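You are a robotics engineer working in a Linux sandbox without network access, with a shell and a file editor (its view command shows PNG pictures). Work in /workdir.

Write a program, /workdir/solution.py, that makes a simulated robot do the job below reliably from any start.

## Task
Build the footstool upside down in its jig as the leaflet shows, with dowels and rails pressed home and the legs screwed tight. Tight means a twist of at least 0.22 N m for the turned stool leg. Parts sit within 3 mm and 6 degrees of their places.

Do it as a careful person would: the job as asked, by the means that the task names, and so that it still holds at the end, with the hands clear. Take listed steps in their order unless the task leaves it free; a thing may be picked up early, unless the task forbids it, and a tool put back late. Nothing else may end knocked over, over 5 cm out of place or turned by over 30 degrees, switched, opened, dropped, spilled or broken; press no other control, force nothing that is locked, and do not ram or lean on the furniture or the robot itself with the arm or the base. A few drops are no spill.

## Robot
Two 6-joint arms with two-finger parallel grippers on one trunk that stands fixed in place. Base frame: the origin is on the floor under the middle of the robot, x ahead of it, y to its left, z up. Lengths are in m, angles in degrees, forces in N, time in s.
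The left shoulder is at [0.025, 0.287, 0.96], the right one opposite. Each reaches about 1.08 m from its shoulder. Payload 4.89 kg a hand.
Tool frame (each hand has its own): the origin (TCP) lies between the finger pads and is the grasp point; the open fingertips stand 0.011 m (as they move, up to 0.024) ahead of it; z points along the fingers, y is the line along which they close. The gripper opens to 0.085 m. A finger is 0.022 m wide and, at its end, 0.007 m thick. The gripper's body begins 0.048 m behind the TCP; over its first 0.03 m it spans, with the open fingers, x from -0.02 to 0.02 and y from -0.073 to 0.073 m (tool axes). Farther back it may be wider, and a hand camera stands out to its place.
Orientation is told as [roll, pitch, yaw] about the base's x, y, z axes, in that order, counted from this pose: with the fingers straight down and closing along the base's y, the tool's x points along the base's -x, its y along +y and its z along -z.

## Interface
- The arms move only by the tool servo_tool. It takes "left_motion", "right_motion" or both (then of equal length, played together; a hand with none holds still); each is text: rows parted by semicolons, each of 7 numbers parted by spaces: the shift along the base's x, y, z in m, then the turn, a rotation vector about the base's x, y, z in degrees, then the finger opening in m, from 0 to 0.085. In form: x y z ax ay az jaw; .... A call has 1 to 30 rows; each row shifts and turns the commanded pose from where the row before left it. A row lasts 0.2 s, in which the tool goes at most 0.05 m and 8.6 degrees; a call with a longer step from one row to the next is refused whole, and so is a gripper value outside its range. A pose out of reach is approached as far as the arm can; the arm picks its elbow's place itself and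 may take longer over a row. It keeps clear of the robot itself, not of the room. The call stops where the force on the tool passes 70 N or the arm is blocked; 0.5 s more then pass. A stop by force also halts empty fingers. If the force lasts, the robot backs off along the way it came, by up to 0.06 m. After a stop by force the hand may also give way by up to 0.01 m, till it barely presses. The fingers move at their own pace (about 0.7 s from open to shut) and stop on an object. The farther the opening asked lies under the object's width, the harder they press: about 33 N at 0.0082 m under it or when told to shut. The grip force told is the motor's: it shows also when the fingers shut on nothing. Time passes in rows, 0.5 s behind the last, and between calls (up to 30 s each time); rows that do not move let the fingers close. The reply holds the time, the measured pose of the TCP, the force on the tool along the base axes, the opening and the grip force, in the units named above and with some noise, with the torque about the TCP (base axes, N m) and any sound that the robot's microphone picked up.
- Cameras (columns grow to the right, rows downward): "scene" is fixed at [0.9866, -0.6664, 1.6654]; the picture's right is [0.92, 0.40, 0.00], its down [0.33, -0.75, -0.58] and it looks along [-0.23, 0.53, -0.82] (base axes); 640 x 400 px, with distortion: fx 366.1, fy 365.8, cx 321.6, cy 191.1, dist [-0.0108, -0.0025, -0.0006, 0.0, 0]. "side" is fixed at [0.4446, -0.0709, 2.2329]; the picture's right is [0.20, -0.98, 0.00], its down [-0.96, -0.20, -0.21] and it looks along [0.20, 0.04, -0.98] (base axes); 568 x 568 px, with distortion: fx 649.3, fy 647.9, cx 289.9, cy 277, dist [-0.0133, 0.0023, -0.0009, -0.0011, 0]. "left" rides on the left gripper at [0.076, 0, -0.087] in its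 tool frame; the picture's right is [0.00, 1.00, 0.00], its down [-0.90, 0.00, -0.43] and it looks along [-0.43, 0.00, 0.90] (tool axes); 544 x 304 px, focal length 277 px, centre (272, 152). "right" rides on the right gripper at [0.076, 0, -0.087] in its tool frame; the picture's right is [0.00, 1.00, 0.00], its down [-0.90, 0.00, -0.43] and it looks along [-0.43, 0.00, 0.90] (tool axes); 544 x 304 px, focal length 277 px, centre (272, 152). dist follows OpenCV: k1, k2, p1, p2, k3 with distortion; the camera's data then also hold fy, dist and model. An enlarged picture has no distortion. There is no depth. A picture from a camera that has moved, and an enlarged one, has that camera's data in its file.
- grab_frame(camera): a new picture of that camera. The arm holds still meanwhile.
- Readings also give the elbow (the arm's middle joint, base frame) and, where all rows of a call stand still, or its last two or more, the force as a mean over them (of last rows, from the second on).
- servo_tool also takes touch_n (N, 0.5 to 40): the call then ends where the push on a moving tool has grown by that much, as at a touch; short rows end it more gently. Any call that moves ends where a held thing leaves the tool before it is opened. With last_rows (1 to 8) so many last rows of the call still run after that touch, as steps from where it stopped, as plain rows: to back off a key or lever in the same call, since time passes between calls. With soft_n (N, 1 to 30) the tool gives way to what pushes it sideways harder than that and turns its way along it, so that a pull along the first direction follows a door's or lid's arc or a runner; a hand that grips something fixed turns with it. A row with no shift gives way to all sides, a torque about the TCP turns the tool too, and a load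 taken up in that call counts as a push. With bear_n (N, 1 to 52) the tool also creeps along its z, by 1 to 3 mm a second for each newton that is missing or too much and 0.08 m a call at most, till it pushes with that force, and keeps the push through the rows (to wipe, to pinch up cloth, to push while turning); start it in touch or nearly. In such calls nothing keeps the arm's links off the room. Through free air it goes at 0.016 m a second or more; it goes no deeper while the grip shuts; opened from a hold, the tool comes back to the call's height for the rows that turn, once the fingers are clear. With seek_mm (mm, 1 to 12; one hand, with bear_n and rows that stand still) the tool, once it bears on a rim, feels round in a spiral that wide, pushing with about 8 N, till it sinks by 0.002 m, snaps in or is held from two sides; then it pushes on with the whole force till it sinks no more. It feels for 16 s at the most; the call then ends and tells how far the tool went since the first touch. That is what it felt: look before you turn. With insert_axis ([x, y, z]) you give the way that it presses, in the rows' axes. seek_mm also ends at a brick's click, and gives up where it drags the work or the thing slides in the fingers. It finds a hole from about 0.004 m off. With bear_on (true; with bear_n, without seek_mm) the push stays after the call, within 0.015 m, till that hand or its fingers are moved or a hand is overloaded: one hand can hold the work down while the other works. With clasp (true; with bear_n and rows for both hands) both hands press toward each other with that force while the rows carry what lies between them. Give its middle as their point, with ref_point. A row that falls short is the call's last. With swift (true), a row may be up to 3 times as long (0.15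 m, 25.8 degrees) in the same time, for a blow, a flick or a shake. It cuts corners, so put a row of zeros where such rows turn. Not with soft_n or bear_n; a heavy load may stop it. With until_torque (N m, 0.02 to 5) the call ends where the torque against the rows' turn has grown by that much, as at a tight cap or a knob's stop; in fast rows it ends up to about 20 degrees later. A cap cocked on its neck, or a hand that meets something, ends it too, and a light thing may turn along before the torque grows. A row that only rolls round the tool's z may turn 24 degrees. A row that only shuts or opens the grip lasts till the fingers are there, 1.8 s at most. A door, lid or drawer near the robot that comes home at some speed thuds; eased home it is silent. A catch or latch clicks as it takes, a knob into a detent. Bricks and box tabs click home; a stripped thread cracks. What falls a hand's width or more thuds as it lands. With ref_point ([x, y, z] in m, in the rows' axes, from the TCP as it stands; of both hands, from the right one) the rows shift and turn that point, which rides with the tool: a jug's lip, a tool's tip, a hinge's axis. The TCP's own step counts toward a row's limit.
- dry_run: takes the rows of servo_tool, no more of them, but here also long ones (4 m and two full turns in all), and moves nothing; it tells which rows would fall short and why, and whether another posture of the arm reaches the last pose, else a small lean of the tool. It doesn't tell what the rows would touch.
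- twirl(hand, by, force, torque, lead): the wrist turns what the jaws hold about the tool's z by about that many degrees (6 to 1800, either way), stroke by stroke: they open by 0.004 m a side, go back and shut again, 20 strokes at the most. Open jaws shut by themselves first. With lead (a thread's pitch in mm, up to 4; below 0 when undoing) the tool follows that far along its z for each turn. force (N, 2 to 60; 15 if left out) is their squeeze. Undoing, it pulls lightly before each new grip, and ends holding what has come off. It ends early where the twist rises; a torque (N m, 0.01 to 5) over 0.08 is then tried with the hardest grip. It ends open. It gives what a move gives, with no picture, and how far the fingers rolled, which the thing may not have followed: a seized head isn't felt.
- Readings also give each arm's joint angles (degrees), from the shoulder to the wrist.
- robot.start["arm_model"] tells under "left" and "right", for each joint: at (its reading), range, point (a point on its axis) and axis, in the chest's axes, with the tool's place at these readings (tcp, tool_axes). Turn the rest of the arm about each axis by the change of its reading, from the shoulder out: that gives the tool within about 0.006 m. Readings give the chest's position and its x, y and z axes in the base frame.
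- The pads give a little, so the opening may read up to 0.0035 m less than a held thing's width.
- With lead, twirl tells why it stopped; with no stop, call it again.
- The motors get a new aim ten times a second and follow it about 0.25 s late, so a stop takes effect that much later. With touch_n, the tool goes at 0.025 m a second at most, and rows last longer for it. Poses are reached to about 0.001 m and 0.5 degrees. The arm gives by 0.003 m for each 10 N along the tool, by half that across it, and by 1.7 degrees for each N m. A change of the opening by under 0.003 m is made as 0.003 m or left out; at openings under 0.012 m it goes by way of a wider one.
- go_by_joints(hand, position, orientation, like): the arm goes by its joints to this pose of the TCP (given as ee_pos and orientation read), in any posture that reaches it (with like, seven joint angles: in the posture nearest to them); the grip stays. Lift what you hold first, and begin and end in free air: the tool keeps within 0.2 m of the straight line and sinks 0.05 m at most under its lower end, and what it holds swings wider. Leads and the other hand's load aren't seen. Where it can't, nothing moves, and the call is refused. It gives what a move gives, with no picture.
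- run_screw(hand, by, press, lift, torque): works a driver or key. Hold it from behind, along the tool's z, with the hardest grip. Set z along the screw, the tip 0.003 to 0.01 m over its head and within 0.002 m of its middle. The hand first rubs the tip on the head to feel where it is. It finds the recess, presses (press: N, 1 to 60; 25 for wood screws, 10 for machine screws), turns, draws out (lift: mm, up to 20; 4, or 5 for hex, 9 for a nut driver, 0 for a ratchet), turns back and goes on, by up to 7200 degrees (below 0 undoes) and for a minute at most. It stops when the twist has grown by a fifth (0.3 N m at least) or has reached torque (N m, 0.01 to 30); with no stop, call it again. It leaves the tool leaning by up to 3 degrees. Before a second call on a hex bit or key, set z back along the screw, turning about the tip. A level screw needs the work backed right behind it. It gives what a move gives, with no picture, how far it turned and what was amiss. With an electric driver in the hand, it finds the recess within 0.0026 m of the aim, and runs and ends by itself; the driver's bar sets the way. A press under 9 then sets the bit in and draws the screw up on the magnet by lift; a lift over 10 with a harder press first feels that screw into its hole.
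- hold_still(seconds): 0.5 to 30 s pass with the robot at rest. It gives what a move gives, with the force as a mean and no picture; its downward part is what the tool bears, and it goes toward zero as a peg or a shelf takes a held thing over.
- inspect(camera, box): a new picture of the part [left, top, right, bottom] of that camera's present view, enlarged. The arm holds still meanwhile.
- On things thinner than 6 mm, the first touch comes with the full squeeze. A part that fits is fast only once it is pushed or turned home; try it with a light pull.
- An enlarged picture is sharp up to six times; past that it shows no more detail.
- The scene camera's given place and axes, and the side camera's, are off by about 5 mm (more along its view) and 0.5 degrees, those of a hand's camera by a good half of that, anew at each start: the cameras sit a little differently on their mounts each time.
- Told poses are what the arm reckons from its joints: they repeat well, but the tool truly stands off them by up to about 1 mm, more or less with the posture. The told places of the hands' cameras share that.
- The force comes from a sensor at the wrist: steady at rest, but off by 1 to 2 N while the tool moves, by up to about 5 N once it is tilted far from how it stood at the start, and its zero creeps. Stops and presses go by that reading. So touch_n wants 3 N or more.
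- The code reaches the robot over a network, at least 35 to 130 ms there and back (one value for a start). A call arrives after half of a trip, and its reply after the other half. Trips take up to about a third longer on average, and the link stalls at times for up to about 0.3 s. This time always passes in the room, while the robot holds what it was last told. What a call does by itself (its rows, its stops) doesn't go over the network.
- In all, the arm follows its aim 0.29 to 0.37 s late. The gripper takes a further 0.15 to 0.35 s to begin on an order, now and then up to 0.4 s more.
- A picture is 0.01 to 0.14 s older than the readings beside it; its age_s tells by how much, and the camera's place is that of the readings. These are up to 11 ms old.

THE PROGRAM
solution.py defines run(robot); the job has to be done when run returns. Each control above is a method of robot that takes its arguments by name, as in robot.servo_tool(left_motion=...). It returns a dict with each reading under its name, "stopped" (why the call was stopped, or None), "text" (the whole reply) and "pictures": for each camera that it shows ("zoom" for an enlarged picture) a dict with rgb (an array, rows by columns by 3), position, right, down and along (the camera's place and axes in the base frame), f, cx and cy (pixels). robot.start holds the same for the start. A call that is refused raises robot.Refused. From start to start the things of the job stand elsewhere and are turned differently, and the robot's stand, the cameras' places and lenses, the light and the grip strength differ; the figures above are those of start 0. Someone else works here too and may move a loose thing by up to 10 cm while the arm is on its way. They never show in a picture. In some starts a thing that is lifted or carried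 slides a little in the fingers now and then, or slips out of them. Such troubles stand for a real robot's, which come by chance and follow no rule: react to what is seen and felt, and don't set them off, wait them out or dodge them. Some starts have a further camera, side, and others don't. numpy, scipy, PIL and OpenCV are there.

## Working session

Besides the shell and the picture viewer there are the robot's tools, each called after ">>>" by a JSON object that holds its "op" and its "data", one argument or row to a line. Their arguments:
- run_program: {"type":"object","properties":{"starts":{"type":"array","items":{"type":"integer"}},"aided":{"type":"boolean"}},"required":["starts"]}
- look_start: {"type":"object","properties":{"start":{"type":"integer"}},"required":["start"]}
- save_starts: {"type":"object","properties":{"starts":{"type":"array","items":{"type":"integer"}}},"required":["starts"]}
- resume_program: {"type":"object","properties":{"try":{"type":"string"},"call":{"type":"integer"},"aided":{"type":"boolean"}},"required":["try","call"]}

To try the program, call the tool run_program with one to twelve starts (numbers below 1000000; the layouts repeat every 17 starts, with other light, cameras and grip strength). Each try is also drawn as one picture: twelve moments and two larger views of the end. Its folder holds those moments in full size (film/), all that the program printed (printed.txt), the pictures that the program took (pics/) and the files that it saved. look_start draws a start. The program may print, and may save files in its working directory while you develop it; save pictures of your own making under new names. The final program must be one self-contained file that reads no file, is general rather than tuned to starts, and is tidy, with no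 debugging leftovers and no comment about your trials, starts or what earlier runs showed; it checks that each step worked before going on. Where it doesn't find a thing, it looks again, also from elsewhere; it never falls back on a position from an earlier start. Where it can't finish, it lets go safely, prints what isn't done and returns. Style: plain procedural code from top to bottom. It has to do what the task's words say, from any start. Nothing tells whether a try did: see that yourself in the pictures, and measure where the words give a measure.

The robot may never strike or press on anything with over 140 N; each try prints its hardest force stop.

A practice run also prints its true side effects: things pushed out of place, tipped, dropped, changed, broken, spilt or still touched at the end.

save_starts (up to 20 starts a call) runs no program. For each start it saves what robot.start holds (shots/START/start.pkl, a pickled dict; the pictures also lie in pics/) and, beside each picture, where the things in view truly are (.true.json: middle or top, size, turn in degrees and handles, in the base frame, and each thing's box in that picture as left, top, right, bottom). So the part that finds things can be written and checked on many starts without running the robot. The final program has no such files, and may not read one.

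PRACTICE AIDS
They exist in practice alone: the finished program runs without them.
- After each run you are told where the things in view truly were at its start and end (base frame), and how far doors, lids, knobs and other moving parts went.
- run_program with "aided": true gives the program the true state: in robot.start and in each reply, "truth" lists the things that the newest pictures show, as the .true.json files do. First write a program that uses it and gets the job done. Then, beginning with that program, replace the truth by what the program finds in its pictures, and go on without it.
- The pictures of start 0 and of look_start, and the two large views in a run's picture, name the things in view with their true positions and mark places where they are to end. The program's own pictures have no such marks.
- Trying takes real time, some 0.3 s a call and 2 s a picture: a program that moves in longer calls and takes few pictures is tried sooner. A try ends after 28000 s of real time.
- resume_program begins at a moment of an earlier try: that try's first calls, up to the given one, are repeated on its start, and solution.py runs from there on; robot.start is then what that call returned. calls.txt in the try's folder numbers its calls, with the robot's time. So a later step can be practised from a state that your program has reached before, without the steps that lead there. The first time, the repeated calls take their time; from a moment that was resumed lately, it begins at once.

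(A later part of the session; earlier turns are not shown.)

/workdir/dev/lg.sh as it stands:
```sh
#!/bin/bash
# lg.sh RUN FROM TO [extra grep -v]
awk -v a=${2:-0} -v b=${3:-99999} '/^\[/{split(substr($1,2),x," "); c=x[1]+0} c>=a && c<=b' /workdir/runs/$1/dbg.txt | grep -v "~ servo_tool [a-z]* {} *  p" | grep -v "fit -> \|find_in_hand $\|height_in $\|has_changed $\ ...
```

>>> {"op": "run_program", "data": {
  "starts": [3,4,5,14,7,15,2,6],
  "aided": true
}}

```text
start 3: the program ran to its end; ended at 2406 s after 1031 calls; force stops 0; side effects: none; picture: runs/018_start3/film.png
truly, at the start (base frame, m): bored corner block middle [0.656, -0.075, 0.756], turned -135.0 degrees; bored corner block middle [1.085, -0.198, 0.756], turned -120.0 degrees; bored corner block middle [0.805, -0.085, 0.756], turned 3.0 degrees; bored corner block middle [0.773, -0.173, 0.756], turned -6.0 degrees; fluted dowel middle [0.797, -0.354, 0.755], turned 135.0 degrees; fluted dowel middle [0.863, -0.168, 0.755], turned 51.0 degrees; fluted dowel middle [0.94, 0.19, 0.755], turned 169.0 degrees; fluted dowel middle [0.875, -0.07, 0.755], turned -122.0 degrees; fluted dowel middle [0.783, -0.036, 0.755], turned -21.0 degrees; fluted dowel middle [0.877, -0.36, 0.755], turned 92.0 degrees; fluted dowel middle [0.855, -0.216, 0.755], turned 24.0 degrees; fluted dowel middle [0.957, 0.087, 0.755], turned -127.0 degrees; long stool rail middle [0.88, 0.57, 0.757], turned 0.0 degrees; long stool rail middle [0.823, 0.644, 0.757], turned -12.0 degrees; short stool rail middle [0.7, 0.503, 0.757], turned -93.0 degrees; short stool rail middle [0.743, 0.409, 0.757], turned 90.0 degrees
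truly, at the end (base frame, m): bored corner block middle [0.864, 0.252, 0.773], turned -45.0 degrees; bored corner block middle [0.718, 0.048, 0.773], turned 134.0 degrees; bored corner block middle [0.719, 0.252, 0.773], turned 46.0 degrees; bored corner block middle [0.861, 0.047, 0.773], turned -135.0 degrees; fluted dowel middle [0.829, 0.019, 0.761], turned -137.0 degrees; fluted dowel middle [0.749, 0.02, 0.761], turned 49.0 degrees; fluted dowel middle [0.751, 0.28, 0.761], turned 148.0 degrees; fluted dowel middle [0.69, 0.08, 0.761], turned -105.0 degrees; fluted dowel middle [0.891, 0.219, 0.761], turned -6.0 degrees; fluted dowel middle [0.89, 0.079, 0.761], turned 122.0 degrees; fluted dowel middle [0.691, 0.22, 0.761], turned 54.0 degrees; fluted dowel middle [0.831, 0.279, 0.761], turned -112.0 degrees; long stool rail middle [0.69, 0.15, 0.775], turned -90.0 degrees; long stool rail middle [0.89, 0.149, 0.775], turned -90.0 degrees; short stool rail middle [0.791, 0.279, 0.775], turned -90.0 degrees; short stool rail middle [0.789, 0.019, 0.775], turned 89.0 degrees
Looking again: test: dowel let fall.
Looking again: test: dowel let fall.
Looking again: the fingers did not close on the block.
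Looking again: test: block let fall.
Looking again: test: leg let fall.
The footstool is built.

start 4: the program ran to its end; ended at 2953 s after 1207 calls; force stops 0; side effects: none; picture: runs/018_start4/film.png
truly, at the start (base frame, m): bored corner block middle [0.683, -0.228, 0.756], turned 159.0 degrees; bored corner block middle [0.667, -0.398, 0.756], turned 70.0 degrees; bored corner block middle [0.787, -0.217, 0.756], turned 122.0 degrees; bored corner block middle [0.839, -0.301, 0.756], turned 1.0 degrees; fluted dowel middle [1.033, -0.393, 0.755], turned -125.0 degrees; fluted dowel middle [1.024, -0.277, 0.755], turned 119.0 degrees; fluted dowel middle [0.985, -0.506, 0.755], turned -129.0 degrees; fluted dowel middle [0.684, -0.279, 0.755], turned 123.0 degrees; fluted dowel middle [0.725, -0.39, 0.755], turned 174.0 degrees; fluted dowel middle [0.844, -0.212, 0.755], turned 144.0 degrees; fluted dowel middle [0.835, -0.348, 0.755], turned 32.0 degrees; fluted dowel middle [0.828, -0.517, 0.755], turned 103.0 degrees; long stool rail middle [0.877, 0.358, 0.757], turned -171.0 degrees; long stool rail middle [0.948, 0.488, 0.757], turned -28.0 degrees; short stool rail middle [0.92, 0.224, 0.757], turned -90.0 degrees; short stool rail middle [0.957, 0.296, 0.757], turned 87.0 degrees
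truly, at the end (base frame, m): bored corner block middle [0.767, -0.102, 0.773], turned 135.0 degrees; bored corner block middle [0.767, 0.102, 0.773], turned 45.0 degrees; bored corner block middle [0.911, 0.102, 0.773], turned -46.0 degrees; bored corner block middle [0.911, -0.102, 0.773], turned -136.0 degrees; fluted dowel middle [0.879, 0.13, 0.761], turned -91.0 degrees; fluted dowel middle [0.739, 0.07, 0.761], turned 149.0 degrees; fluted dowel middle [0.799, -0.13, 0.761], turned 56.0 degrees; fluted dowel middle [0.939, 0.069, 0.761], turned 167.0 degrees; fluted dowel middle [0.879, -0.13, 0.761], turned -171.0 degrees; fluted dowel middle [0.939, -0.071, 0.761], turned 111.0 degrees; fluted dowel middle [0.799, 0.13, 0.761], turned 17.0 degrees; fluted dowel middle [0.739, -0.07, 0.761], turned 62.0 degrees; long stool rail middle [0.739, 0.0, 0.775], turned 90.0 degrees; long stool rail middle [0.939, 0.0, 0.775], turned -90.0 degrees; short stool rail middle [0.839, 0.13, 0.775], turned -90.0 degrees; short stool rail middle [0.839, -0.13, 0.775], turned 90.0 degrees
Looking again: test: dowel let fall.
Looking again: test: dowel let fall.
Looking again: the right arm has no clear way.
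Looking again: the right arm has no clear way.
Looking again: test: short rail let fall.
Looking again: the fingers did not close on the short rail.
Looking again: test: block let fall.
Looking again: the fingers did not close on the block.
Looking again: test: leg let fall.
The footstool is built.

start 5: the program ran to its end; ended at 2811 s after 1166 calls; force stops 0; side effects: none; picture: runs/018_start5/film.png
truly, at the start (base frame, m): bored corner block middle [0.629, -0.25, 0.756], turned 83.0 degrees; bored corner block middle [0.638, -0.394, 0.756], turned 162.0 degrees; bored corner block middle [0.768, -0.178, 0.756], turned 16.0 degrees; bored corner block middle [0.731, -0.27, 0.756], turned 0.0 degrees; fluted dowel middle [0.861, -0.218, 0.755], turned 117.0 degrees; fluted dowel middle [0.676, -0.178, 0.755], turned -98.0 degrees; fluted dowel middle [0.975, -0.056, 0.755], turned 26.0 degrees; fluted dowel middle [0.954, -0.448, 0.755], turned -122.0 degrees; fluted dowel middle [0.979, 0.108, 0.755], turned -33.0 degrees; fluted dowel middle [0.885, -0.137, 0.755], turned -152.0 degrees; fluted dowel middle [0.797, -0.425, 0.755], turned -79.0 degrees; fluted dowel middle [0.682, -0.312, 0.755], turned 21.0 degrees; long stool rail middle [0.734, 0.392, 0.757], turned 167.0 degrees; long stool rail middle [0.798, 0.503, 0.757], turned 0.0 degrees; short stool rail middle [0.875, 0.269, 0.757], turned 82.0 degrees; short stool rail middle [0.72, 0.32, 0.757], turned 91.0 degrees
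truly, at the end (base frame, m): bored corner block middle [0.863, 0.151, 0.773], turned -45.0 degrees; bored corner block middle [0.863, -0.054, 0.773], turned -135.0 degrees; bored corner block middle [0.719, 0.151, 0.773], turned 46.0 degrees; bored corner block middle [0.719, -0.053, 0.773], turned 134.0 degrees; fluted dowel middle [0.691, 0.119, 0.761], turned 135.0 degrees; fluted dowel middle [0.691, -0.021, 0.761], turned -149.0 degrees; fluted dowel middle [0.831, 0.179, 0.761], turned 39.0 degrees; fluted dowel middle [0.891, -0.021, 0.761], turned -89.0 degrees; fluted dowel middle [0.891, 0.119, 0.761], turned -33.0 degrees; fluted dowel middle [0.751, -0.081, 0.761], turned -137.0 degrees; fluted dowel middle [0.751, 0.179, 0.761], turned -32.0 degrees; fluted dowel middle [0.831, -0.081, 0.761], turned 38.0 degrees; long stool rail middle [0.891, 0.049, 0.775], turned 90.0 degrees; long stool rail middle [0.691, 0.049, 0.775], turned -90.0 degrees; short stool rail middle [0.791, -0.081, 0.775], turned 90.0 degrees; short stool rail middle [0.791, 0.179, 0.775], turned -90.0 degrees
Looking again: test: dowel let fall.
Looking again: a dowel slipped out of the fingers.
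Looking again: test: long rail let fall.
Looking again: test: short rail let fall.
Looking again: the fingers did not close on the short rail.
Looking again: test: block let fall.
Looking again: test: leg let fall.
The footstool is built.

start 14: the program ran to its end; ended at 3271 s after 1257 calls; force stops 0; side effects: none; picture: runs/018_start14/film.png
truly, at the start (base frame, m): bored corner block middle [0.627, -0.346, 0.756], turned 13.0 degrees; bored corner block middle [0.668, -0.176, 0.756], turned -4.0 degrees; bored corner block middle [0.667, -0.266, 0.756], turned 21.0 degrees; bored corner block middle [0.804, -0.23, 0.756], turned 25.0 degrees; fluted dowel middle [0.69, -0.42, 0.755], turned 28.0 degrees; fluted dowel middle [0.807, -0.158, 0.755], turned 114.0 degrees; fluted dowel middle [0.86, -0.169, 0.755], turned 0.0 degrees; fluted dowel middle [0.811, -0.455, 0.755], turned -60.0 degrees; fluted dowel middle [0.9, -0.306, 0.755], turned -121.0 degrees; fluted dowel middle [0.983, -0.17, 0.755], turned -107.0 degrees; fluted dowel middle [0.874, -0.142, 0.755], turned -165.0 degrees; fluted dowel middle [0.923, -0.145, 0.755], turned 42.0 degrees; long stool rail middle [0.742, 0.559, 0.757], turned -139.0 degrees; long stool rail middle [0.825, 0.399, 0.757], turned 13.0 degrees; short stool rail middle [0.8, 0.264, 0.757], turned 79.0 degrees; short stool rail middle [0.858, 0.325, 0.757], turned 89.0 degrees
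truly, at the end (base frame, m): bored corner block middle [0.861, -0.053, 0.773], turned -135.0 degrees; bored corner block middle [0.717, -0.053, 0.773], turned 136.0 degrees; bored corner block middle [0.861, 0.151, 0.773], turned -44.0 degrees; bored corner block middle [0.718, 0.151, 0.773], turned 45.0 degrees; fluted dowel middle [0.829, 0.179, 0.761], turned -1.0 degrees; fluted dowel middle [0.889, 0.119, 0.761], turned 130.0 degrees; fluted dowel middle [0.889, -0.021, 0.761], turned 30.0 degrees; fluted dowel middle [0.829, -0.081, 0.761], turned -31.0 degrees; fluted dowel middle [0.689, 0.119, 0.761], turned -89.0 degrees; fluted dowel middle [0.749, 0.179, 0.761], turned 151.0 degrees; fluted dowel middle [0.749, -0.081, 0.761], turned 56.0 degrees; long stool rail middle [0.689, 0.049, 0.775], turned -90.0 degrees; long stool rail middle [0.889, 0.049, 0.775], turned 90.0 degrees; short stool rail middle [0.789, 0.179, 0.775], turned 90.0 degrees; short stool rail middle [0.789, -0.081, 0.775], turned 90.0 degrees; turned stool leg middle [0.859, -0.051, 0.864], turned 30.0 degrees
Looking again: test: dowel let fall.
Looking again: the fingers did not close on the dowel.
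Looking again: the dowel is not where it was.
Looking again: test: dowel let fall.
Looking again: test: short rail let fall.
Looking again: the dowel is not where it was.
Looking again: the fingers did not close on the dowel.
Looking again: test: block let fall.
Looking again: the fingers did not close on the dowel.
Looking again: the fingers did not close on the dowel.
Looking again: the fingers did not close on the dowel.
Looking again: the fingers did not close on the dowel.
Looking again: test: block let fall.
Looking again: the fingers met something on the way.
Looking again: test: long rail let fall.
Looking again: test: leg let fall.
The footstool is built.

start 7: the program ran to its end; ended at 1933 s after 795 calls; force stops 1, the hardest at 90 N; side effects: none; picture: runs/018_start7/film.png
truly, at the start (base frame, m): bored corner block middle [0.664, -0.064, 0.756], turned -29.0 degrees; bored corner block middle [0.916, -0.403, 0.756], turned 157.0 degrees; bored corner block middle [1.099, -0.163, 0.756], turned -71.0 degrees; bored corner block middle [0.836, -0.134, 0.756], turned -76.0 degrees; fluted dowel middle [0.769, -0.34, 0.755], turned 118.0 degrees; fluted dowel middle [0.773, -0.098, 0.755], turned 24.0 degrees; fluted dowel middle [0.76, -0.2, 0.755], turned -8.0 degrees; fluted dowel middle [0.805, -0.055, 0.755], turned 83.0 degrees; fluted dowel middle [0.935, 0.164, 0.755], turned -6.0 degrees; fluted dowel middle [0.996, -0.06, 0.755], turned 149.0 degrees; fluted dowel middle [0.891, -0.048, 0.755], turned 119.0 degrees; fluted dowel middle [0.966, -0.341, 0.755], turned -103.0 degrees; long stool rail middle [0.787, 0.581, 0.757], turned -10.0 degrees; long stool rail middle [0.85, 0.477, 0.757], turned 3.0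 degrees; short stool rail middle [0.814, 0.373, 0.757], turned -95.0 degrees; short stool rail middle [0.863, 0.421, 0.757], turned -91.0 degrees
truly, at the end (base frame, m): bored corner block middle [0.664, -0.064, 0.756], turned -29.0 degrees; bored corner block middle [0.916, -0.403, 0.756], turned 157.0 degrees; bored corner block middle [1.099, -0.163, 0.756], turned -71.0 degrees; bored corner block middle [0.836, -0.134, 0.756], turned -76.0 degrees; fluted dowel middle [0.744, 0.27, 0.768], turned 77.0 degrees; fluted dowel middle [0.872, 0.315, 0.751], turned -57.0 degrees; fluted dowel middle [0.847, 0.234, 0.767], turned -83.0 degrees; fluted dowel middle [0.886, 0.215, 0.764], turned 101.0 degrees; fluted dowel middle [0.823, 0.273, 0.764], turned -3.0 degrees; fluted dowel middle [0.996, -0.06, 0.755], turned 149.0 degrees; fluted dowel middle [0.891, -0.048, 0.755], turned 119.0 degrees; fluted dowel middle [0.891, 0.076, 0.769], turned -109.0 degrees; long stool rail middle [0.787, 0.581, 0.757], turned -10.0 degrees; long stool rail middle [0.85, 0.477, 0.757], turned 3.0 degrees; short stool rail middle [0.814, 0.373, 0.757], turned -95.0 degrees; short stool rail middle [0.863, 0.421, 0.757], turned -91.0 degrees
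Looking again: test: dowel let fall.
Looking again: test: dowel let fall.
Looking again: the dowel sits badly in the fingers.
Looking again: the dowel is not where it was.
Looking again: the dowel is not where it was.
Looking again: the left arm did not get through: stopped in row 3 (left hand): the force on the tool passed its limit at 90 N (the readings are from after the stop); the commanded pose is now the measured one.
Looking again: a dowel slipped out of the fingers.
Looking again: the dowel is not seen in its place.
Looking again: the dowel is not seen in its place.
Looking again: the dowel is not seen in its place.
Looking again: the dowel is not seen in its place.
Looking again: the dowel is not seen in its place.
Looking again: the dowel is not seen in its place.
Looking again: the dowel is not seen in its place.
Looking again: the dowel is not seen in its place.
Looking again: the dowel is not seen in its place.
Looking again: the dowel is not seen in its place.
Looking again: the dowel is not seen in its place.
Looking again: the dowel is not seen in its place.
Looking again: the dowel is not seen in its place.
Looking again: the dowel is not seen in its place.
Looking again: the dowel is not seen in its place.
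Looking again: the dowel is not seen in its place.

start 15: the program ran to its end; ended at 2350 s after 1054 calls; force stops 0; side effects: none; picture: runs/018_start15/film.png
truly, at the start (base frame, m): bored corner block middle [0.645, -0.15, 0.756], turned 3.0 degrees; bored corner block middle [0.75, -0.27, 0.756], turned -103.0 degrees; bored corner block middle [1.071, -0.252, 0.756], turned 93.0 degrees; bored corner block middle [0.641, -0.403, 0.756], turned -70.0 degrees; fluted dowel middle [0.85, -0.425, 0.755], turned -177.0 degrees; fluted dowel middle [0.965, -0.167, 0.754], turned 96.0 degrees; fluted dowel middle [0.886, -0.312, 0.755], turned -14.0 degrees; fluted dowel middle [0.75, -0.197, 0.755], turned -6.0 degrees; fluted dowel middle [0.914, -0.314, 0.755], turned 59.0 degrees; fluted dowel middle [0.67, -0.288, 0.755], turned 4.0 degrees; fluted dowel middle [0.961, -0.117, 0.755], turned 116.0 degrees; fluted dowel middle [0.839, -0.127, 0.755], turned -85.0 degrees; long stool rail middle [0.88, 0.563, 0.757], turned 44.0 degrees; long stool rail middle [0.761, 0.377, 0.757], turned 2.0 degrees; short stool rail middle [0.82, 0.236, 0.757], turned -93.0 degrees; short stool rail middle [0.892, 0.295, 0.757], turned 86.0 degrees
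truly, at the end (base frame, m): bored corner block middle [0.863, 0.152, 0.773], turned -45.0 degrees; bored corner block middle [0.863, -0.052, 0.773], turned -135.0 degrees; bored corner block middle [0.718, -0.053, 0.773], turned 135.0 degrees; bored corner block middle [0.718, 0.152, 0.773], turned 45.0 degrees; fluted dowel middle [0.831, -0.08, 0.761], turned -147.0 degrees; fluted dowel middle [0.691, -0.02, 0.761], turned -76.0 degrees; fluted dowel middle [0.69, 0.12, 0.761], turned 0.0 degrees; fluted dowel middle [0.83, 0.18, 0.761], turned 41.0 degrees; fluted dowel middle [0.751, -0.08, 0.761], turned 76.0 degrees; fluted dowel middle [0.89, 0.12, 0.761], turned 36.0 degrees; fluted dowel middle [0.891, -0.02, 0.761], turned 131.0 degrees; fluted dowel middle [0.75, 0.18, 0.761], turned -101.0 degrees; long stool rail middle [0.691, 0.05, 0.775], turned 90.0 degrees; long stool rail middle [0.891, 0.05, 0.775], turned 90.0 degrees; short stool rail middle [0.79, 0.18, 0.775], turned -90.0 degrees; short stool rail middle [0.791, -0.08, 0.775], turned 90.0 degrees
Looking again: test: dowel let fall.
Looking again: the fingers did not close on the dowel.
Looking again: test: long rail let fall.
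Looking again: a block slipped out of the fingers.
Looking again: test: leg let fall.
The footstool is built.

start 2: the program ran to its end; ended at 1712 s after 751 calls; force stops 0; side effects: none; picture: runs/018_start2/film.png
truly, at the start (base frame, m): bored corner block middle [0.684, -0.511, 0.756], turned 107.0 degrees; bored corner block middle [0.663, -0.262, 0.756], turned -29.0 degrees; bored corner block middle [0.775, -0.244, 0.756], turned -10.0 degrees; bored corner block middle [0.778, -0.333, 0.756], turned 177.0 degrees; fluted dowel middle [0.646, -0.143, 0.755], turned 66.0 degrees; fluted dowel middle [0.877, -0.519, 0.755], turned 1.0 degrees; fluted dowel middle [0.983, -0.454, 0.755], turned 21.0 degrees; fluted dowel middle [0.635, -0.205, 0.755], turned 95.0 degrees; fluted dowel middle [0.981, -0.347, 0.755], turned 13.0 degrees; fluted dowel middle [0.804, -0.182, 0.755], turned 75.0 degrees; fluted dowel middle [0.93, -0.509, 0.755], turned 81.0 degrees; fluted dowel middle [0.735, -0.5, 0.755], turned -148.0 degrees; long stool rail middle [0.765, 0.516, 0.757], turned 170.0 degrees; long stool rail middle [0.8, 0.368, 0.757], turned 171.0 degrees; short stool rail middle [0.99, 0.022, 0.757], turned 177.0 degrees; short stool rail middle [0.861, 0.291, 0.757], turned -83.0 degrees
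truly, at the end (base frame, m): bored corner block middle [0.684, -0.511, 0.756], turned 107.0 degrees; bored corner block middle [0.663, -0.262, 0.756], turned -29.0 degrees; bored corner block middle [0.775, -0.244, 0.756], turned -10.0 degrees; bored corner block middle [0.778, -0.333, 0.756], turned 177.0 degrees; fluted dowel middle [0.89, 0.066, 0.764], turned 99.0 degrees; fluted dowel middle [0.891, -0.074, 0.77], turned 32.0 degrees; fluted dowel middle [0.75, 0.125, 0.761], turned 69.0 degrees; fluted dowel middle [0.69, 0.065, 0.764], turned 109.0 degrees; fluted dowel middle [0.977, -0.235, 0.745], turned -84.0 degrees; fluted dowel middle [0.751, -0.135, 0.772], turned 150.0 degrees; fluted dowel middle [0.83, 0.126, 0.761], turned 112.0 degrees; fluted dowel middle [0.832, -0.134, 0.772], turned -114.0 degrees; long stool rail middle [0.765, 0.516, 0.757], turned 170.0 degrees; long stool rail middle [0.8, 0.368, 0.757], turned 171.0 degrees; short stool rail middle [0.99, 0.022, 0.757], turned 177.0 degrees; short stool rail middle [0.861, 0.291, 0.757], turned -83.0 degrees
Looking again: test: dowel let fall.
Looking again: test: dowel let fall.
Looking again: the dowel sits badly in the fingers.
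Looking again: the dowel sits badly in the fingers.
Looking again: the right arm did not get through: stopped in row 5 (right hand): the held thing left the tool; the commanded pose is now the measured one.
Looking again: the dowel does not go home.
Looking again: the dowel does not go home.
Looking again: the dowel does not go home.
Looking again: the dowel does not go home.
Looking again: the dowel does not go home.
Looking again: the dowel does not go home.
Looking again: the dowel does not go home.
Looking again: the dowel does not go home.
Looking again: the dowel does not go home.
Looking again: the dowel does not go home.
Looking again: the dowel does not go home.
Looking again: the dowel does not go home.
Looking again: the dowel does not go home.
Looking again: the dowel does not go home.
Looking again: the dowel does not go home.
Looking again: the dowel does not go home.
Looking again: the dowel does not go home.
Looking again: the dowel does not go home.

start 6: the program ran to its end; ended at 4392 s after 1570 calls; force stops 0; side effects: none; picture: runs/018_start6/film.png
truly, at the start (base frame, m): bored corner block middle [0.677, -0.115, 0.756], turned -158.0 degrees; bored corner block middle [0.619, -0.22, 0.756], turned -55.0 degrees; bored corner block middle [0.794, -0.396, 0.756], turned -91.0 degrees; bored corner block middle [0.793, -0.147, 0.756], turned -136.0 degrees; fluted dowel middle [0.946, -0.009, 0.755], turned -2.0 degrees; fluted dowel middle [0.807, -0.045, 0.755], turned 29.0 degrees; fluted dowel middle [0.864, -0.184, 0.755], turned -39.0 degrees; fluted dowel middle [0.887, -0.366, 0.755], turned -102.0 degrees; fluted dowel middle [0.946, 0.169, 0.755], turned 60.0 degrees; fluted dowel middle [0.9,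 -0.319, 0.755], turned -69.0 degrees; fluted dowel middle [0.784, -0.078, 0.755], turned 164.0 degrees; fluted dowel middle [0.678, -0.295, 0.755], turned 144.0 degrees; long stool rail middle [0.918, 0.575, 0.757], turned 13.0 degrees; long stool rail middle [0.813, 0.485, 0.757], turned 177.0 degrees; short stool rail middle [0.768, 0.383, 0.757], turned -94.0 degrees; short stool rail middle [0.86, 0.43, 0.757], turned -94.0 degrees
truly, at the end (base frame, m): bored corner block middle [0.862, 0.049, 0.773], turned -135.0 degrees; bored corner block middle [0.862, 0.252, 0.773], turned -46.0 degrees; bored corner block middle [0.772, -0.192, 0.756], turned -120.0 degrees; bored corner block middle [0.718, 0.049, 0.773], turned 136.0 degrees; fluted dowel middle [0.89, 0.081, 0.761], turned -1.0 degrees; fluted dowel middle [0.83, 0.281, 0.761], turned 58.0 degrees; fluted dowel middle [0.75, 0.021, 0.761], turned 47.0 degrees; fluted dowel middle [0.83, 0.021, 0.761], turned 124.0 degrees; fluted dowel middle [0.741, 0.253, 0.763], turned -33.0 degrees; fluted dowel middle [0.69, 0.221, 0.761], turned -53.0 degrees; fluted dowel middle [0.89, 0.221, 0.761], turned 179.0 degrees; fluted dowel middle [0.75, 0.281, 0.761], turned -174.0 degrees; long stool rail middle [0.89, 0.151, 0.775], turned -90.0 degrees; long stool rail middle [0.69, 0.151, 0.775], turned 90.0 degrees; short stool rail middle [0.79, 0.281, 0.775], turned -90.0 degrees; short stool rail middle [0.79, 0.021, 0.775], turned -90.0 degrees
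Looking again: a dowel slipped out of the fingers.
Looking again: test: dowel let fall.
Looking again: the fingers did not close on the dowel.
Looking again: test: dowel let fall.
Looking again: no dowel is to be had.
Looking again: the dowel is not where it was.
Looking again: the right arm did not get through: None.
Looking again: the right arm did not get through: None.
Looking again: the dowel is not where it was.
Looking again: the right arm did not get through: None.
Looking again: no dowel is to be had.
Looking again: no dowel is to be had.
STUCK on dowel 1
Looking again: test: long rail let fall.
Looking again: test: short rail let fall.
Looking again: test: block let fall.
Looking again: test: block let fall.
Looking again: a block slipped out of the fingers.
Looking again: no block is to be had.
STUCK on block 1
Looking again: test: leg let fall.
The footstool is built.
```

```bash
cd /workdir
ls runs | grep 018; grep -n "TEST DROP\|TROUBLE" runs/018_start7/dbg.txt | cut -c1-150 | head -24
```

```text
018_start14
018_start15
018_start2
018_start3
018_start4
018_start5
018_start6
018_start7
130:[97 t=217 cpu=12]   TEST DROP dowel (829.1,278.0,798.2)
131:[97 t=217 cpu=12] set_in TROUBLE test: dowel let fall
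189:[132 t=310 cpu=34]   TEST DROP dowel (847.2,181.7,878.6)
190:[132 t=310 cpu=34] set_in TROUBLE test: dowel let fall
316:[206 t=483 cpu=59] set_in TROUBLE the dowel sits badly in the fingers
342:[224 t=535 cpu=65] pick TROUBLE the dowel is not where it was
549:[373 t=862 cpu=117] pick TROUBLE the dowel is not where it was
586:[406 t=947 cpu=140] set_in TROUBLE the left arm did not get through: stopped in row 3 (left hand): the force on the tool passed its limit at 90 N 
618:[428 t=999 cpu=148] set_in TROUBLE a dowel slipped out of the fingers
671:[465 t=1096 cpu=160] is_home TROUBLE the dowel is not seen in its place
706:[487 t=1152 cpu=161] is_home TROUBLE the dowel is not seen in its place
739:[507 t=1203 cpu=163] is_home TROUBLE the dowel is not seen in its place
772:[527 t=1254 cpu=166] is_home TROUBLE the dowel is not seen in its place
806:[548 t=1309 cpu=168] is_home TROUBLE the dowel is not seen in its place
840:[569 t=1362 cpu=170] is_home TROUBLE the dowel is not seen in its place
874:[590 t=1414 cpu=172] is_home TROUBLE the dowel is not seen in its place
909:[612 t=1470 cpu=174] is_home TROUBLE the dowel is not seen in its place
944:[634 t=1526 cpu=176] is_home TROUBLE the dowel is not seen in its place
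979:[656 t=1583 cpu=179] is_home TROUBLE the dowel is not seen in its place
1014:[678 t=1639 cpu=181] is_home TROUBLE the dowel is not seen in its place
1049:[700 t=1696 cpu=183] is_home TROUBLE the dowel is not seen in its place
1083:[721 t=1750 cpu=185] is_home TROUBLE the dowel is not seen in its place
1117:[742 t=1802 cpu=187] is_home TROUBLE the dowel is not seen in its place
1151:[763 t=1856 cpu=189] is_home TROUBLE the dowel is not seen in its place
```

```bash
cd /workdir; W=215 dev/lg.sh 018_start7 165 262 'height_in -> None\|touch_n.: 5}   p\|post_watcher\|take_stock'
```

```text
[170 t=410]   stool_views -> corr (0.0,0.0,0.0) (-1.3,0.6,-0.2) seat (788.7,150.2,758.8) yaw -0.20
[170 t=410]   find_in_hand -> dowel(828.9,279.3,788.6) z[ 0.014 -0.     1.   ] truth(830.0,279.0,788.0) tilt 1 yaw -6.0 off (-0.5,-0.0,0.3) (0.0,-1.2,-0.0) [1: s0.57 f0.67 n35]
[174 t=413]   stool_views -> corr (0.0,0.0,0.0) (-1.2,0.6,-0.4) seat (788.7,150.1,758.6) yaw -0.32
[174 t=413]   find_in_hand -> dowel(828.4,279.5,779.7) z[-0.012  0.003  1.   ] truth(829.0,279.0,779.0) tilt 1 yaw -6.0 off (-0.8,-0.0,0.4) (0.0,-0.2,-0.0) [1: s0.56 f0.68 n34]
[178 t=416]   stool_views -> corr (0.0,0.0,0.0) (-0.9,0.5,-0.4) seat (789.1,150.2,758.5) yaw -0.31
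[178 t=416]   find_in_hand -> dowel(829.9,279.9,779.2) z[-0.013  0.006  1.   ] truth(831.0,280.0,779.0) tilt 0 yaw -6.0 off (-1.1,-0.0,0.6) (0.0,0.4,-0.0) [1: s0.59 f0.69 n34]
[180 t=421]   ~ left {'touch_n': 7} STOP:row 14: touch  p (830.6,279.4,792.4) F (0.1,-0.3,0.2) M [ 0.07 -0.12 -0.01] w (9.9)
[182 t=421]   stool_views -> corr (0.0,0.0,0.0) (-1.0,0.7,-0.5) seat (789.1,150.4,758.4) yaw -0.25
[182 t=421]   height_in -> (5.8) [3: s0.37 f0.58 n17]
[184 t=425] set_in -> dowel(829.7,280.2,766.8) z[ 0. -0.  1.] truth(830.0,280.0,766.0) tilt 1 yaw -6.0
[184 t=425] press dowel (0, 0) 40
[188 t=436]   ~ left {'touch_n': 40} STOP:row 30: touch ['heard: snap'] p (832.5,280.9,798.4) F (-3.8,-0.8,7.7) M [0.   0.06 0.01] w (0.0)
[191 t=438]   stool_views -> corr (0.0,0.0,0.0) (-1.5,0.5,-0.3) seat (789.3,150.0,758.5) yaw 0.06
[191 t=438]   height_in -> (-0.1) [3: s0.54 f0.55 n86]
[191 t=438] is_home -> True dowel(829.1,280.1,761.0) z[ 0. -0.  1.] truth(831.0,280.0,760.0) tilt 2 yaw -6.0
[191 t=438] === STEP {'dowel': 2, 'long rail': 0, 'short rail': 0, 'block': 0, 'leg': 0}
[191 t=438] pick right dowel(966.2,-339.4,755.3) z[-0.  0.  1.] truth(966.0,-341.0,755.0) tilt 0 yaw -103.0 grip(cost 0.7 tilt 15 p(-6.3,-0.0,25.5) lean 0) cost 3.9 goal (749.1,280.0,761.0)
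[199 t=464] pick -> width (9.6) look s0.32 n20 moved (0.5,-1.8,0.0)
[199 t=464] set_in dowel (749.1,280.0,761.0)
[206 t=483]   stool_views -> corr (0.0,0.0,0.0) (0.7,-0.1,-0.4) seat (791.6,149.9,757.6) yaw 0.23
[206 t=483]   find_in_hand -> dowel(748.9,280.2,788.2) z[-0.01  -0.011  1.   ] truth(749.0,280.0,788.0) tilt 0 yaw -103.0 off (0.0,-0.0,-0.6) (0.0,-0.9,-0.0) [1: s0.62 f0.70 n33]
[206 t=483] set_in TROUBLE the dowel sits badly in the fingers
[206 t=483] clear_hands 
[207 t=485]   put_down (966.7,-341.2,755.3)
[211 t=499]     ~ right {'touch_n': 4} STOP:row 19: touch  p (963.9,-346.8,781.1) F (-0.9,-0.7,0.6) M [ 0.09 -0.14  0.03] w (9.6)
[213 t=502] look_again (749.1,280.0,761.0)
[222 t=523] look_again -> missing []
   short rail(814.0,373.1,757.3) z[ 0. -0.  1.] truth(814.0,373.0,757.0) tilt 0 yaw -95.0
   short rail(862.7,421.6,757.3) z[ 0. -0.  1.] truth(863.0,421.0,757.0) tilt 0 yaw -91.0
   dowel(871.9,314.3,752.0) z[ 0.824  0.088 -0.56 ] truth(872.0,315.0,751.0) tilt 57 yaw -57.0
[222 t=523] === STEP {'dowel': 2, 'long rail': 0, 'short rail': 0, 'block': 0, 'leg': 0}
[222 t=523] pick right dowel(755.7,-327.6,773.3) z[ 0. -0.  1.] truth(769.0,-340.0,755.0) tilt 0 yaw 118.0 grip(cost 2.0 tilt 30 p(-9.1,0.0,26.0) lean 0) cost 4.4 goal (749.9,279.5,760.5)
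[224 t=535] pick TROUBLE the dowel is not where it was
[224 t=535] clear_hands 
[224 t=535] look_again (755.7,-327.6,773.3)
```

```bash
cd /workdir; W=215 dev/lg.sh 018_start7 97 164 'height_in -> None\|touch_n.: 5}   p\|post_watcher\|stool_views\|find_in_hand' | head -50; echo ...; W=215 dev/lg.sh 018_start7 362 470 'height_in -> None\|touch_n.: 5}   p\|post_watcher'
```

```text
[97 t=217]   TEST DROP dowel (829.1,278.0,798.2)
[97 t=217] set_in TROUBLE test: dowel let fall
[97 t=217] clear_hands 
[97 t=217] look_again (829.1,278.0,798.2)
[106 t=233]   take_stock 4
[122 t=266]   take_stock 12
[122 t=266] look_again -> missing []
   short rail(813.7,373.2,757.3) z[-0. -0.  1.] truth(814.0,373.0,757.0) tilt 0 yaw -95.0
   short rail(862.3,421.1,757.3) z[ 0. -0.  1.] truth(863.0,421.0,757.0) tilt 0 yaw -91.0
   dowel(934.2,163.8,755.3) z[-0.  0.  1.] truth(935.0,164.0,755.0) tilt 0 yaw -6.0
   dowel(871.7,314.7,751.8) z[ 0.832  0.094 -0.547] truth(872.0,315.0,751.0) tilt 57 yaw -57.0
[122 t=266] === STEP {'dowel': 1, 'long rail': 0, 'short rail': 0, 'block': 0, 'leg': 0}
[122 t=266] pick left dowel(759.4,-200.1,755.3) z[0. 0. 1.] truth(760.0,-200.0,755.0) tilt 0 yaw -8.0 grip(cost 0.7 tilt 15 p(-6.3,-0.0,25.5) lean 0) cost 2.6 goal (829.9,279.5,760.7)
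[130 t=305] pick -> width (9.9) look s0.47 n20 moved (-0.2,-0.1,0.0)
[130 t=305] set_in dowel (829.9,279.5,760.7)
[132 t=310]   ~ left {}  ['heard: thud'] p (840.3,180.8,903.8) F (-0.5,-0.7,-0.1) M [ 0.11 -0.14 -0.01] w (21.8)
[132 t=310]   TEST DROP dowel (847.2,181.7,878.6)
[132 t=310] set_in TROUBLE test: dowel let fall
[132 t=310] clear_hands 
[132 t=310] look_again (847.2,181.7,878.6)
[141 t=325]   take_stock 4
[158 t=367]   take_stock 12
[158 t=367] look_again -> missing []
   short rail(813.4,373.0,757.3) z[ 0. -0.  1.] truth(814.0,373.0,757.0) tilt 0 yaw -95.0
   dowel(933.9,164.1,755.3) z[-0. -0.  1.] truth(935.0,164.0,755.0) tilt 0 yaw -6.0
   dowel(871.4,314.6,751.6) z[ 0.842  0.098 -0.53 ] truth(872.0,315.0,751.0) tilt 57 yaw -57.0
[158 t=367] === STEP {'dowel': 1, 'long rail': 0, 'short rail': 0, 'block': 0, 'leg': 0}
[158 t=367] pick left dowel(933.9,164.1,755.3) z[-0. -0.  1.] truth(935.0,164.0,755.0) tilt 0 yaw -6.0 grip(cost 0.0 tilt 0 p(-0.0,0.0,26.3) lean 0) cost 2.7 goal (829.4,279.8,761.0)
[164 t=396] pick -> width (9.9) look s0.64 n56 moved (0.8,0.1,0.0)
[164 t=396] set_in dowel (829.4,279.8,761.0)
...
[366 t=836]   ~ left {'touch_n': 40}  ['heard: snap'] p (899.0,77.8,798.7) F (1.6,-1.3,32.5) M [0.09 0.03 0.03] w (0.0)
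[370 t=846]   stool_views -> corr (0.0,0.0,0.0) (-0.9,-0.6,-0.1) seat (789.8,150.3,757.8) yaw -0.09
[370 t=846]   height_in -> (0.7) [3: s0.61 f0.72 n90]
[370 t=846] is_home -> True dowel(889.7,80.1,760.3) z[-0.  0.  1.] truth(890.0,80.0,760.0) tilt 2 yaw -112.0
[370 t=846] === STEP {'dowel': 4, 'long rail': 0, 'short rail': 0, 'block': 0, 'leg': 0}
[370 t=846] pick right dowel(966.4,-339.1,755.3) z[0. 0. 1.] truth(996.0,-60.0,755.0) tilt 0 yaw 149.0 grip(cost 0.9 tilt 15 p(-8.3,-0.0,25.5) lean 0) cost 4.1 goal (689.9,220.5,760.3)
[373 t=862] pick TROUBLE the dowel is not where it was
[373 t=862] clear_hands 
[373 t=862] look_again (966.4,-339.1,755.3)
[383 t=883]   take_stock 4
[399 t=916]   take_stock 12
[399 t=916] look_again -> missing []
   leg(877.3,-297.7,833.3) z[-0.  0.  1.] 
   block(916.6,-402.3,755.8) z[ 0. -0.  1.] truth(916.0,-403.0,756.0) tilt 0 yaw 157.0
[399 t=916] === STEP {'dowel': 4, 'long rail': 0, 'short rail': 0, 'block': 0, 'leg': 0}
[399 t=916] pick left dowel(716.8,44.5,794.3) z[-0.087 -0.267  0.96 ] truth(850.0,160.0,773.0) tilt 0 yaw 62.0 grip(cost 0.0 tilt 0 p(-0.0,0.0,26.3) lean 0) cost 2.8 goal (830.5,20.7,760.7)
[405 t=945] pick -> width (7.7) look s0.40 n56 moved (-0.2,2.1,-0.0)
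[405 t=945] set_in dowel (830.5,20.7,760.7)
[406 t=947]   ~ left {} STOP:row 3: the force on the tool passed its limit at 90 N (the readings are from after the stop); the commanded pose is now the measured one  p (720.7,33.7,832.4) F (-7.2,1.6,-0.3) M [0.03 0
[406 t=947] set_in TROUBLE the left arm did not get through: row 3: the force on the tool passed its limit at 90 N (the readings are from after the stop); the commanded pose is now the measured one
[406 t=947] clear_hands 
[407 t=948]   put_down (716.6,46.5,794.3)
[410 t=952]     ~ left {'touch_n': 4} STOP:row 5: touch  p (713.5,39.3,833.3) F (-0.6,-0.3,-4.1) M [-0.03  0.04  0.01] w (7.7)
[412 t=955] look_again (720.7,33.7,832.4)
[421 t=976]   take_stock 4
[421 t=976] look_again -> missing []
   block(662.4,-64.9,755.8) z[ 0. -0.  1.] truth(664.0,-64.0,756.0) tilt 0 yaw -29.0
   dowel(889.2,-48.6,755.3) z[-0.  0.  1.] truth(891.0,-48.0,755.0) tilt 0 yaw 119.0
   dowel(716.5,49.1,792.4) z[-0. -0.  1.] truth(850.0,157.0,779.0) tilt 3 yaw 61.0
[421 t=976] === STEP {'dowel': 4, 'long rail': 0, 'short rail': 0, 'block': 0, 'leg': 0}
[421 t=976] pick left dowel(716.5,49.1,792.4) z[-0. -0.  1.] truth(850.0,157.0,779.0) tilt 3 yaw 61.0 grip(cost 0.0 tilt 0 p(0.0,-0.0,26.3) lean 0) cost 3.6 goal (828.1,16.5,762.5)
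[427 t=998] pick -> width (8.0) look s0.43 n41 moved (4.0,0.2,0.0)
[427 t=998] set_in dowel (828.1,16.5,762.5)
[428 t=999]   ~ left {} STOP:row 4: the held thing left the tool; the commanded pose is now the measured one  p (797.7,25.1,833.1) F (0.1,-0.3,0.6) M [ 0.    0.   -0.03] w (0.0)
[428 t=999] set_in TROUBLE a dowel slipped out of the fingers
[428 t=999] clear_hands 
[428 t=999] look_again (797.6,25.4,807.3)
[436 t=1016]   take_stock 4
[453 t=1061]   take_stock 12
[453 t=1061]     height_in -> (-5.1) [3: s0.55 f0.52 n386]
[453 t=1061] look_again -> missing []
   block(663.1,-64.0,755.8) z[-0.  0.  1.] truth(664.0,-64.0,756.0) tilt 0 yaw -29.0
   block(835.4,-133.4,755.8) z[-0.  0.  1.] truth(836.0,-134.0,756.0) tilt 0 yaw -76.0
   dowel(890.1,-48.1,755.3) z[-0.  0.  1.] truth(891.0,-48.0,755.0) tilt 0 yaw 119.0
[453 t=1061] === STEP {'dowel': 4, 'long rail': 0, 'short rail': 0, 'block': 0, 'leg': 0}
[453 t=1061] press dowel (0, 0) 40
[457 t=1076]   ~ right {'touch_n': 40}   p (690.8,69.0,793.8) F (-8.7,-5.0,28.4) M [-0.15  0.21  0.04] w (0.0)
[458 t=1079] press dowel (0, 0) 40
[461 t=1088]   ~ right {'touch_n': 40}   p (690.9,69.2,793.9) F (-9.0,-5.5,28.7) M [-0.05  0.1   0.02] w (0.0)
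[465 t=1096]   stool_views -> corr (0.0,0.0,0.0) (0.5,-0.5,1.7) seat (787.1,142.8,758.5) yaw 4.04
[465 t=1096] is_home TROUBLE the dowel is not seen in its place
[465 t=1096] clear_hands 
[465 t=1096] look_again (690.8,69.4,764.7)
```

```bash
cd /workdir; grep -n "TEST DROP\|TROUBLE" runs/018_start2/dbg.txt | cut -c1-150 | head -12; W=215 dev/lg.sh 018_start2 255 420 'height_in -> None\|touch_n.: 5}   p\|post_watcher\|stool_views' | head -90
```

```text
75:[65 t=151 cpu=14]   TEST DROP dowel (804.3,-182.3,874.4)
76:[65 t=151 cpu=14] set_in TROUBLE test: dowel let fall
168:[116 t=264 cpu=21]   TEST DROP dowel (971.1,-235.8,816.5)
169:[116 t=264 cpu=21] set_in TROUBLE test: dowel let fall
504:[311 t=647 cpu=40] set_in TROUBLE the dowel sits badly in the fingers
547:[339 t=718 cpu=44] set_in TROUBLE the dowel sits badly in the fingers
610:[379 t=802 cpu=48] press TROUBLE the right arm did not get through: stopped in row 5 (right hand): the held thing left the tool; the commanded pos
[260 t=568]   find_in_hand -> dowel(690.5,70.4,788.4) z[-0.019 -0.011  1.   ] truth(691.0,70.0,789.0) tilt 0 yaw 109.0 off (-0.6,0.0,0.4) (-0.0,1.5,0.0) [1: s0.60 f0.45 n40]
[264 t=571]   find_in_hand -> dowel(690.8,70.8,778.0) z[-0.011 -0.01   1.   ] truth(691.0,70.0,778.0) tilt 1 yaw 109.0 off (-0.9,0.0,0.8) (-0.0,2.3,-0.0) [1: s0.61 f0.55 n38]
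[268 t=574]   find_in_hand -> dowel(690.5,70.7,777.5) z[0.013 0.017 1.   ] truth(691.0,70.0,778.0) tilt 2 yaw 109.0 off (-0.3,0.0,0.3) (-0.0,1.1,0.0) [1: s0.62 f0.60 n39]
[272 t=577]   find_in_hand -> dowel(690.0,70.5,778.3) z[-0.018 -0.007  1.   ] truth(690.0,70.0,778.0) tilt 1 yaw 109.0 off (-0.6,0.0,0.4) (-0.0,1.9,0.0) [1: s0.60 f0.47 n39]
[274 t=582]   ~ right {'touch_n': 7} STOP:row 13: touch  p (682.1,65.6,791.6) F (0.3,0.0,-0.6) M [ 0.02 -0.08  0.02] w (9.7)
[276 t=582]   height_in -> (6.2) [3: s0.36 f0.60 n19]
[278 t=586] set_in -> dowel(690.4,70.4,766.1) z[-0.  0.  1.] truth(691.0,70.0,766.0) tilt 2 yaw 109.0
[278 t=586] press dowel (0, 0) 40
[282 t=597]   ~ right {'touch_n': 40} STOP:row 30: touch ['heard: snap'] p (692.2,72.2,799.0) F (-1.1,0.1,6.2) M [ 0.01 -0.11 -0.01] w (0.0)
[285 t=600]   height_in -> (0.1) [3: s0.53 f0.47 n88]
[285 t=600] is_home -> True dowel(690.5,70.0,760.4) z[-0.  0.  1.] truth(691.0,70.0,760.0) tilt 0 yaw 109.0
[285 t=600] === STEP {'dowel': 6, 'long rail': 0, 'short rail': 0, 'block': 0, 'leg': 0}
[285 t=600] pick right dowel(802.6,-177.6,744.7) z[ 0.128 -0.992 -0.   ] truth(803.0,-178.0,745.0) tilt 90 yaw 8.0 grip(cost 4.5 tilt 60 p(-23.0,-0.0,17.1) lean 0) cost 11.1 goal (750.7,-129.9,760.4)
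[291 t=615] pick -> width (10.1) look s0.71 n58 moved (0.6,0.2,-0.0)
[291 t=615] set_in dowel (750.7,-129.9,760.4)
[298 t=635]   find_in_hand -> dowel(750.8,-129.5,787.2) z[ 0.008 -0.007  1.   ] truth(751.0,-130.0,788.0) tilt 0 yaw 133.0 off (0.1,-0.0,0.7) (0.0,0.8,-0.0) [1: s0.68 f0.86 n43]
[302 t=638]   find_in_hand -> dowel(750.5,-130.3,777.7) z[-0.008  0.011  1.   ] truth(751.0,-131.0,778.0) tilt 1 yaw 133.0 off (0.1,-0.0,0.8) (0.0,0.4,0.0) [1: s0.68 f0.77 n44]
[306 t=641]   find_in_hand -> dowel(750.1,-130.1,777.7) z[0.002 0.    1.   ] truth(751.0,-130.0,778.0) tilt 0 yaw 133.0 off (-0.0,-0.0,1.1) (0.0,0.3,0.0) [1: s0.67 f0.75 n46]
[308 t=646]   ~ right {'touch_n': 7}   p (734.4,-114.1,785.5) F (-1.5,-3.1,2.7) M [-0.04 -0.35  0.42] w (10.1)
[311 t=647]   find_in_hand -> dowel(750.1,-129.7,780.5) z[ 0.005 -0.002  1.   ] truth(750.0,-130.0,780.0) tilt 1 yaw 133.0 off (-0.1,-0.1,1.0) (0.0,0.9,0.0) [1: s0.66 f0.86 n44]
[311 t=647] set_in TROUBLE the dowel sits badly in the fingers
[311 t=647] clear_hands 
[312 t=649]   put_down (803.2,-177.4,744.7)
[315 t=661]     ~ right {'touch_n': 4}   p (805.5,-194.1,767.5) F (0.2,0.4,2.4) M [ 0.02  0.04 -0.03] w (10.1)
[317 t=664] look_again (750.7,-129.9,760.4)
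[327 t=687]   take_stock 4
[327 t=687] look_again -> missing []
   leg(675.6,-186.4,814.7) z[-0. -0.  1.] 
   block(663.0,-262.1,755.2) z[0. 0. 1.] truth(663.0,-262.0,756.0) tilt 0 yaw -29.0
   block(774.4,-243.5,755.2) z[-0.  0.  1.] truth(775.0,-244.0,756.0) tilt 0 yaw -10.0
   dowel(801.7,-176.9,744.7) z[ 0.131 -0.991  0.   ] truth(802.0,-178.0,745.0) tilt 90 yaw -173.0
[327 t=687] === STEP {'dowel': 6, 'long rail': 0, 'short rail': 0, 'block': 0, 'leg': 0}
[327 t=687] pick right dowel(801.7,-176.9,744.7) z[ 0.131 -0.991  0.   ] truth(802.0,-178.0,745.0) tilt 90 yaw -173.0 grip(cost 4.5 tilt 60 p(-23.0,-0.0,17.1) lean 0) cost 14.1 goal (750.2,-128.9,760.2)
[333 t=702] pick -> width (9.7) look s0.70 n58 moved (0.4,-0.6,-0.0)
[333 t=702] set_in dowel (750.2,-128.9,760.2)
[339 t=718]   find_in_hand -> dowel(749.2,-128.3,788.4) z[-0.005 -0.001  1.   ] truth(749.0,-129.0,788.0) tilt 1 yaw 153.0 off (0.2,-0.0,0.9) (0.0,0.1,-0.0) [1: s0.67 f0.91 n38]
[339 t=718] set_in TROUBLE the dowel sits badly in the fingers
[339 t=718] clear_hands 
[340 t=719]   put_down (802.1,-177.5,744.7)
[343 t=731]     ~ right {'touch_n': 4} STOP:row 18: touch  p (805.3,-194.8,767.2) F (0.6,-0.1,0.4) M [ 0.01  0.05 -0.01] w (9.7)
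[345 t=734] look_again (750.2,-128.9,760.2)
[355 t=757]   take_stock 4
[355 t=757] look_again -> missing []
   leg(675.6,-186.6,814.7) z[-0. -0.  1.] 
   block(663.1,-262.3,755.2) z[0. 0. 1.] truth(663.0,-262.0,756.0) tilt 0 yaw -29.0
   block(774.4,-243.5,755.2) z[-0. -0.  1.] truth(775.0,-244.0,756.0) tilt 0 yaw -10.0
   dowel(802.4,-176.9,744.7) z[ 0.152 -0.988  0.   ] truth(803.0,-178.0,745.0) tilt 90 yaw -171.0
[355 t=757] === STEP {'dowel': 6, 'long rail': 0, 'short rail': 0, 'block': 0, 'leg': 0}
[355 t=757] pick right dowel(802.4,-176.9,744.7) z[ 0.152 -0.988  0.   ] truth(803.0,-178.0,745.0) tilt 90 yaw -171.0 grip(cost 4.5 tilt 60 p(-23.0,-0.0,17.1) lean 0) cost 17.1 goal (750.3,-129.0,760.3)
[361 t=772] pick -> width (10.1) look s0.70 n58 moved (0.6,-0.7,-0.0)
[361 t=772] set_in dowel (750.3,-129.0,760.3)
[367 t=787]   find_in_hand -> dowel(749.2,-128.5,787.1) z[-0.016  0.019  1.   ] truth(750.0,-129.0,787.0) tilt 2 yaw 146.0 off (2.9,-0.0,1.3) (0.0,-1.0,-0.0) [1: s0.63 f0.85 n36]
[371 t=790]   find_in_hand -> dowel(750.0,-130.1,777.5) z[-0.003  0.006  1.   ] truth(750.0,-130.0,777.0) tilt 1 yaw 147.0 off (3.0,-0.0,1.3) (0.0,-1.5,-0.0) [1: s0.61 f0.69 n34]
[373 t=794]   ~ right {'touch_n': 7}   p (735.6,-115.4,786.5) F (-0.7,-2.1,2.1) M [-0.04 -0.37  0.38] w (9.7)
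[375 t=794]   height_in -> (8.1) [3: s0.46 f0.69 n23]
[377 t=798] set_in -> dowel(749.6,-129.5,768.6) z[-0.  0.  1.] truth(750.0,-130.0,767.0) tilt 1 yaw 147.0
[377 t=798] press dowel (0, 0) 40
[379 t=802]   ~ right {} STOP:row 5: the held thing left the tool; the commanded pose is now the measured one  p (722.3,-93.4,831.3) F (-0.9,-1.9,-1.2) M [ 0.05 -0.3   0.35] w (0.0)
[379 t=802] press TROUBLE the right arm did not get through: row 5: the held thing left the tool; the commanded pose is now the measured one
[379 t=802] clear_hands 
[380 t=805]   ~ right {'touch_n': 10}   p (695.5,-65.9,862.9) F (-1.1,-2.1,-1.7) M [ 0.05 -0.29  0.3 ] w (0.0)
[380 t=805] look_again (722.3,-93.4,831.3)
[390 t=824]   take_stock 4
[390 t=824]     height_in -> (16.9) [3: s0.67 f0.63 n230]
[390 t=824] look_again -> missing []
   leg(675.6,-186.6,814.7) z[-0.  0.  1.] 
   block(663.0,-262.3,755.2) z[0. 0. 1.] truth(663.0,-262.0,756.0) tilt 0 yaw -29.0
   block(774.5,-243.6,755.2) z[-0. -0.  1.] truth(775.0,-244.0,756.0) tilt 0 yaw -10.0
[390 t=824] === STEP {'dowel': 6, 'long rail': 0, 'short rail': 0, 'block': 0, 'leg': 0}
[390 t=824] press dowel (0, 0) 40
[393 t=834]   ~ right {'touch_n': 40} STOP:row 23: touch ['heard: snap'] p (751.7,-132.6,810.4) F (-3.6,-1.1,6.7) M [-0.01 -0.02 -0.01] w (0.0)
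[397 t=843]   height_in -> (11.6) [3: s0.49 f0.38 n115]
[397 t=843] is_home -> False dowel(749.3,-134.0,772.1) z[-0.  0.  1.] truth(751.0,-135.0,772.0) tilt 4 yaw 147.0
[397 t=843] clear_hands 
[397 t=843] look_again (749.3,-134.0,772.1)
[406 t=863]   take_stock 4
[406 t=863]     height_in -> (10.0) [3: s0.46 f0.45 n224]
[406 t=863] look_again -> missing []
   leg(675.6,-186.6,814.7) z[-0.  0.  1.] 
   block(777.7,-332.3,755.2) z[0. 0. 1.] truth(778.0,-333.0,756.0) tilt 0 yaw 177.0
   block(663.0,-262.2,755.2) z[0. 0. 1.] truth(663.0,-262.0,756.0) tilt 0 yaw -29.0
   block(774.4,-243.5,755.2) z[-0.  0.  1.] truth(775.0,-244.0,756.0) tilt 0 yaw -10.0
[406 t=863] === STEP {'dowel': 6, 'long rail': 0, 'short rail': 0, 'block': 0, 'leg': 0}
[406 t=863] press dowel (0, 0) 40
[409 t=873]   ~ right {'touch_n': 40} STOP:row 22: touch  p (752.6,-133.5,810.1) F (-0.7,0.3,7.1) M [ 0.01 -0.09  0.01] w (0.0)
[410 t=875] press dowel (0, 0) 40
[413 t=884]   ~ right {'touch_n': 40} STOP:row 23: touch  p (753.7,-132.9,810.5) F (-2.8,0.3,6.2) M [-0.01  0.01  0.01] w (0.0)
[417 t=892]   height_in -> (11.5) [3: s0.57 f0.47 n114]
[417 t=892] is_home -> False dowel(750.8,-134.1,771.8) z[-0.  0.  1.] truth(751.0,-135.0,772.0) tilt 3 yaw 147.0
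[417 t=892] clear_hands 
```

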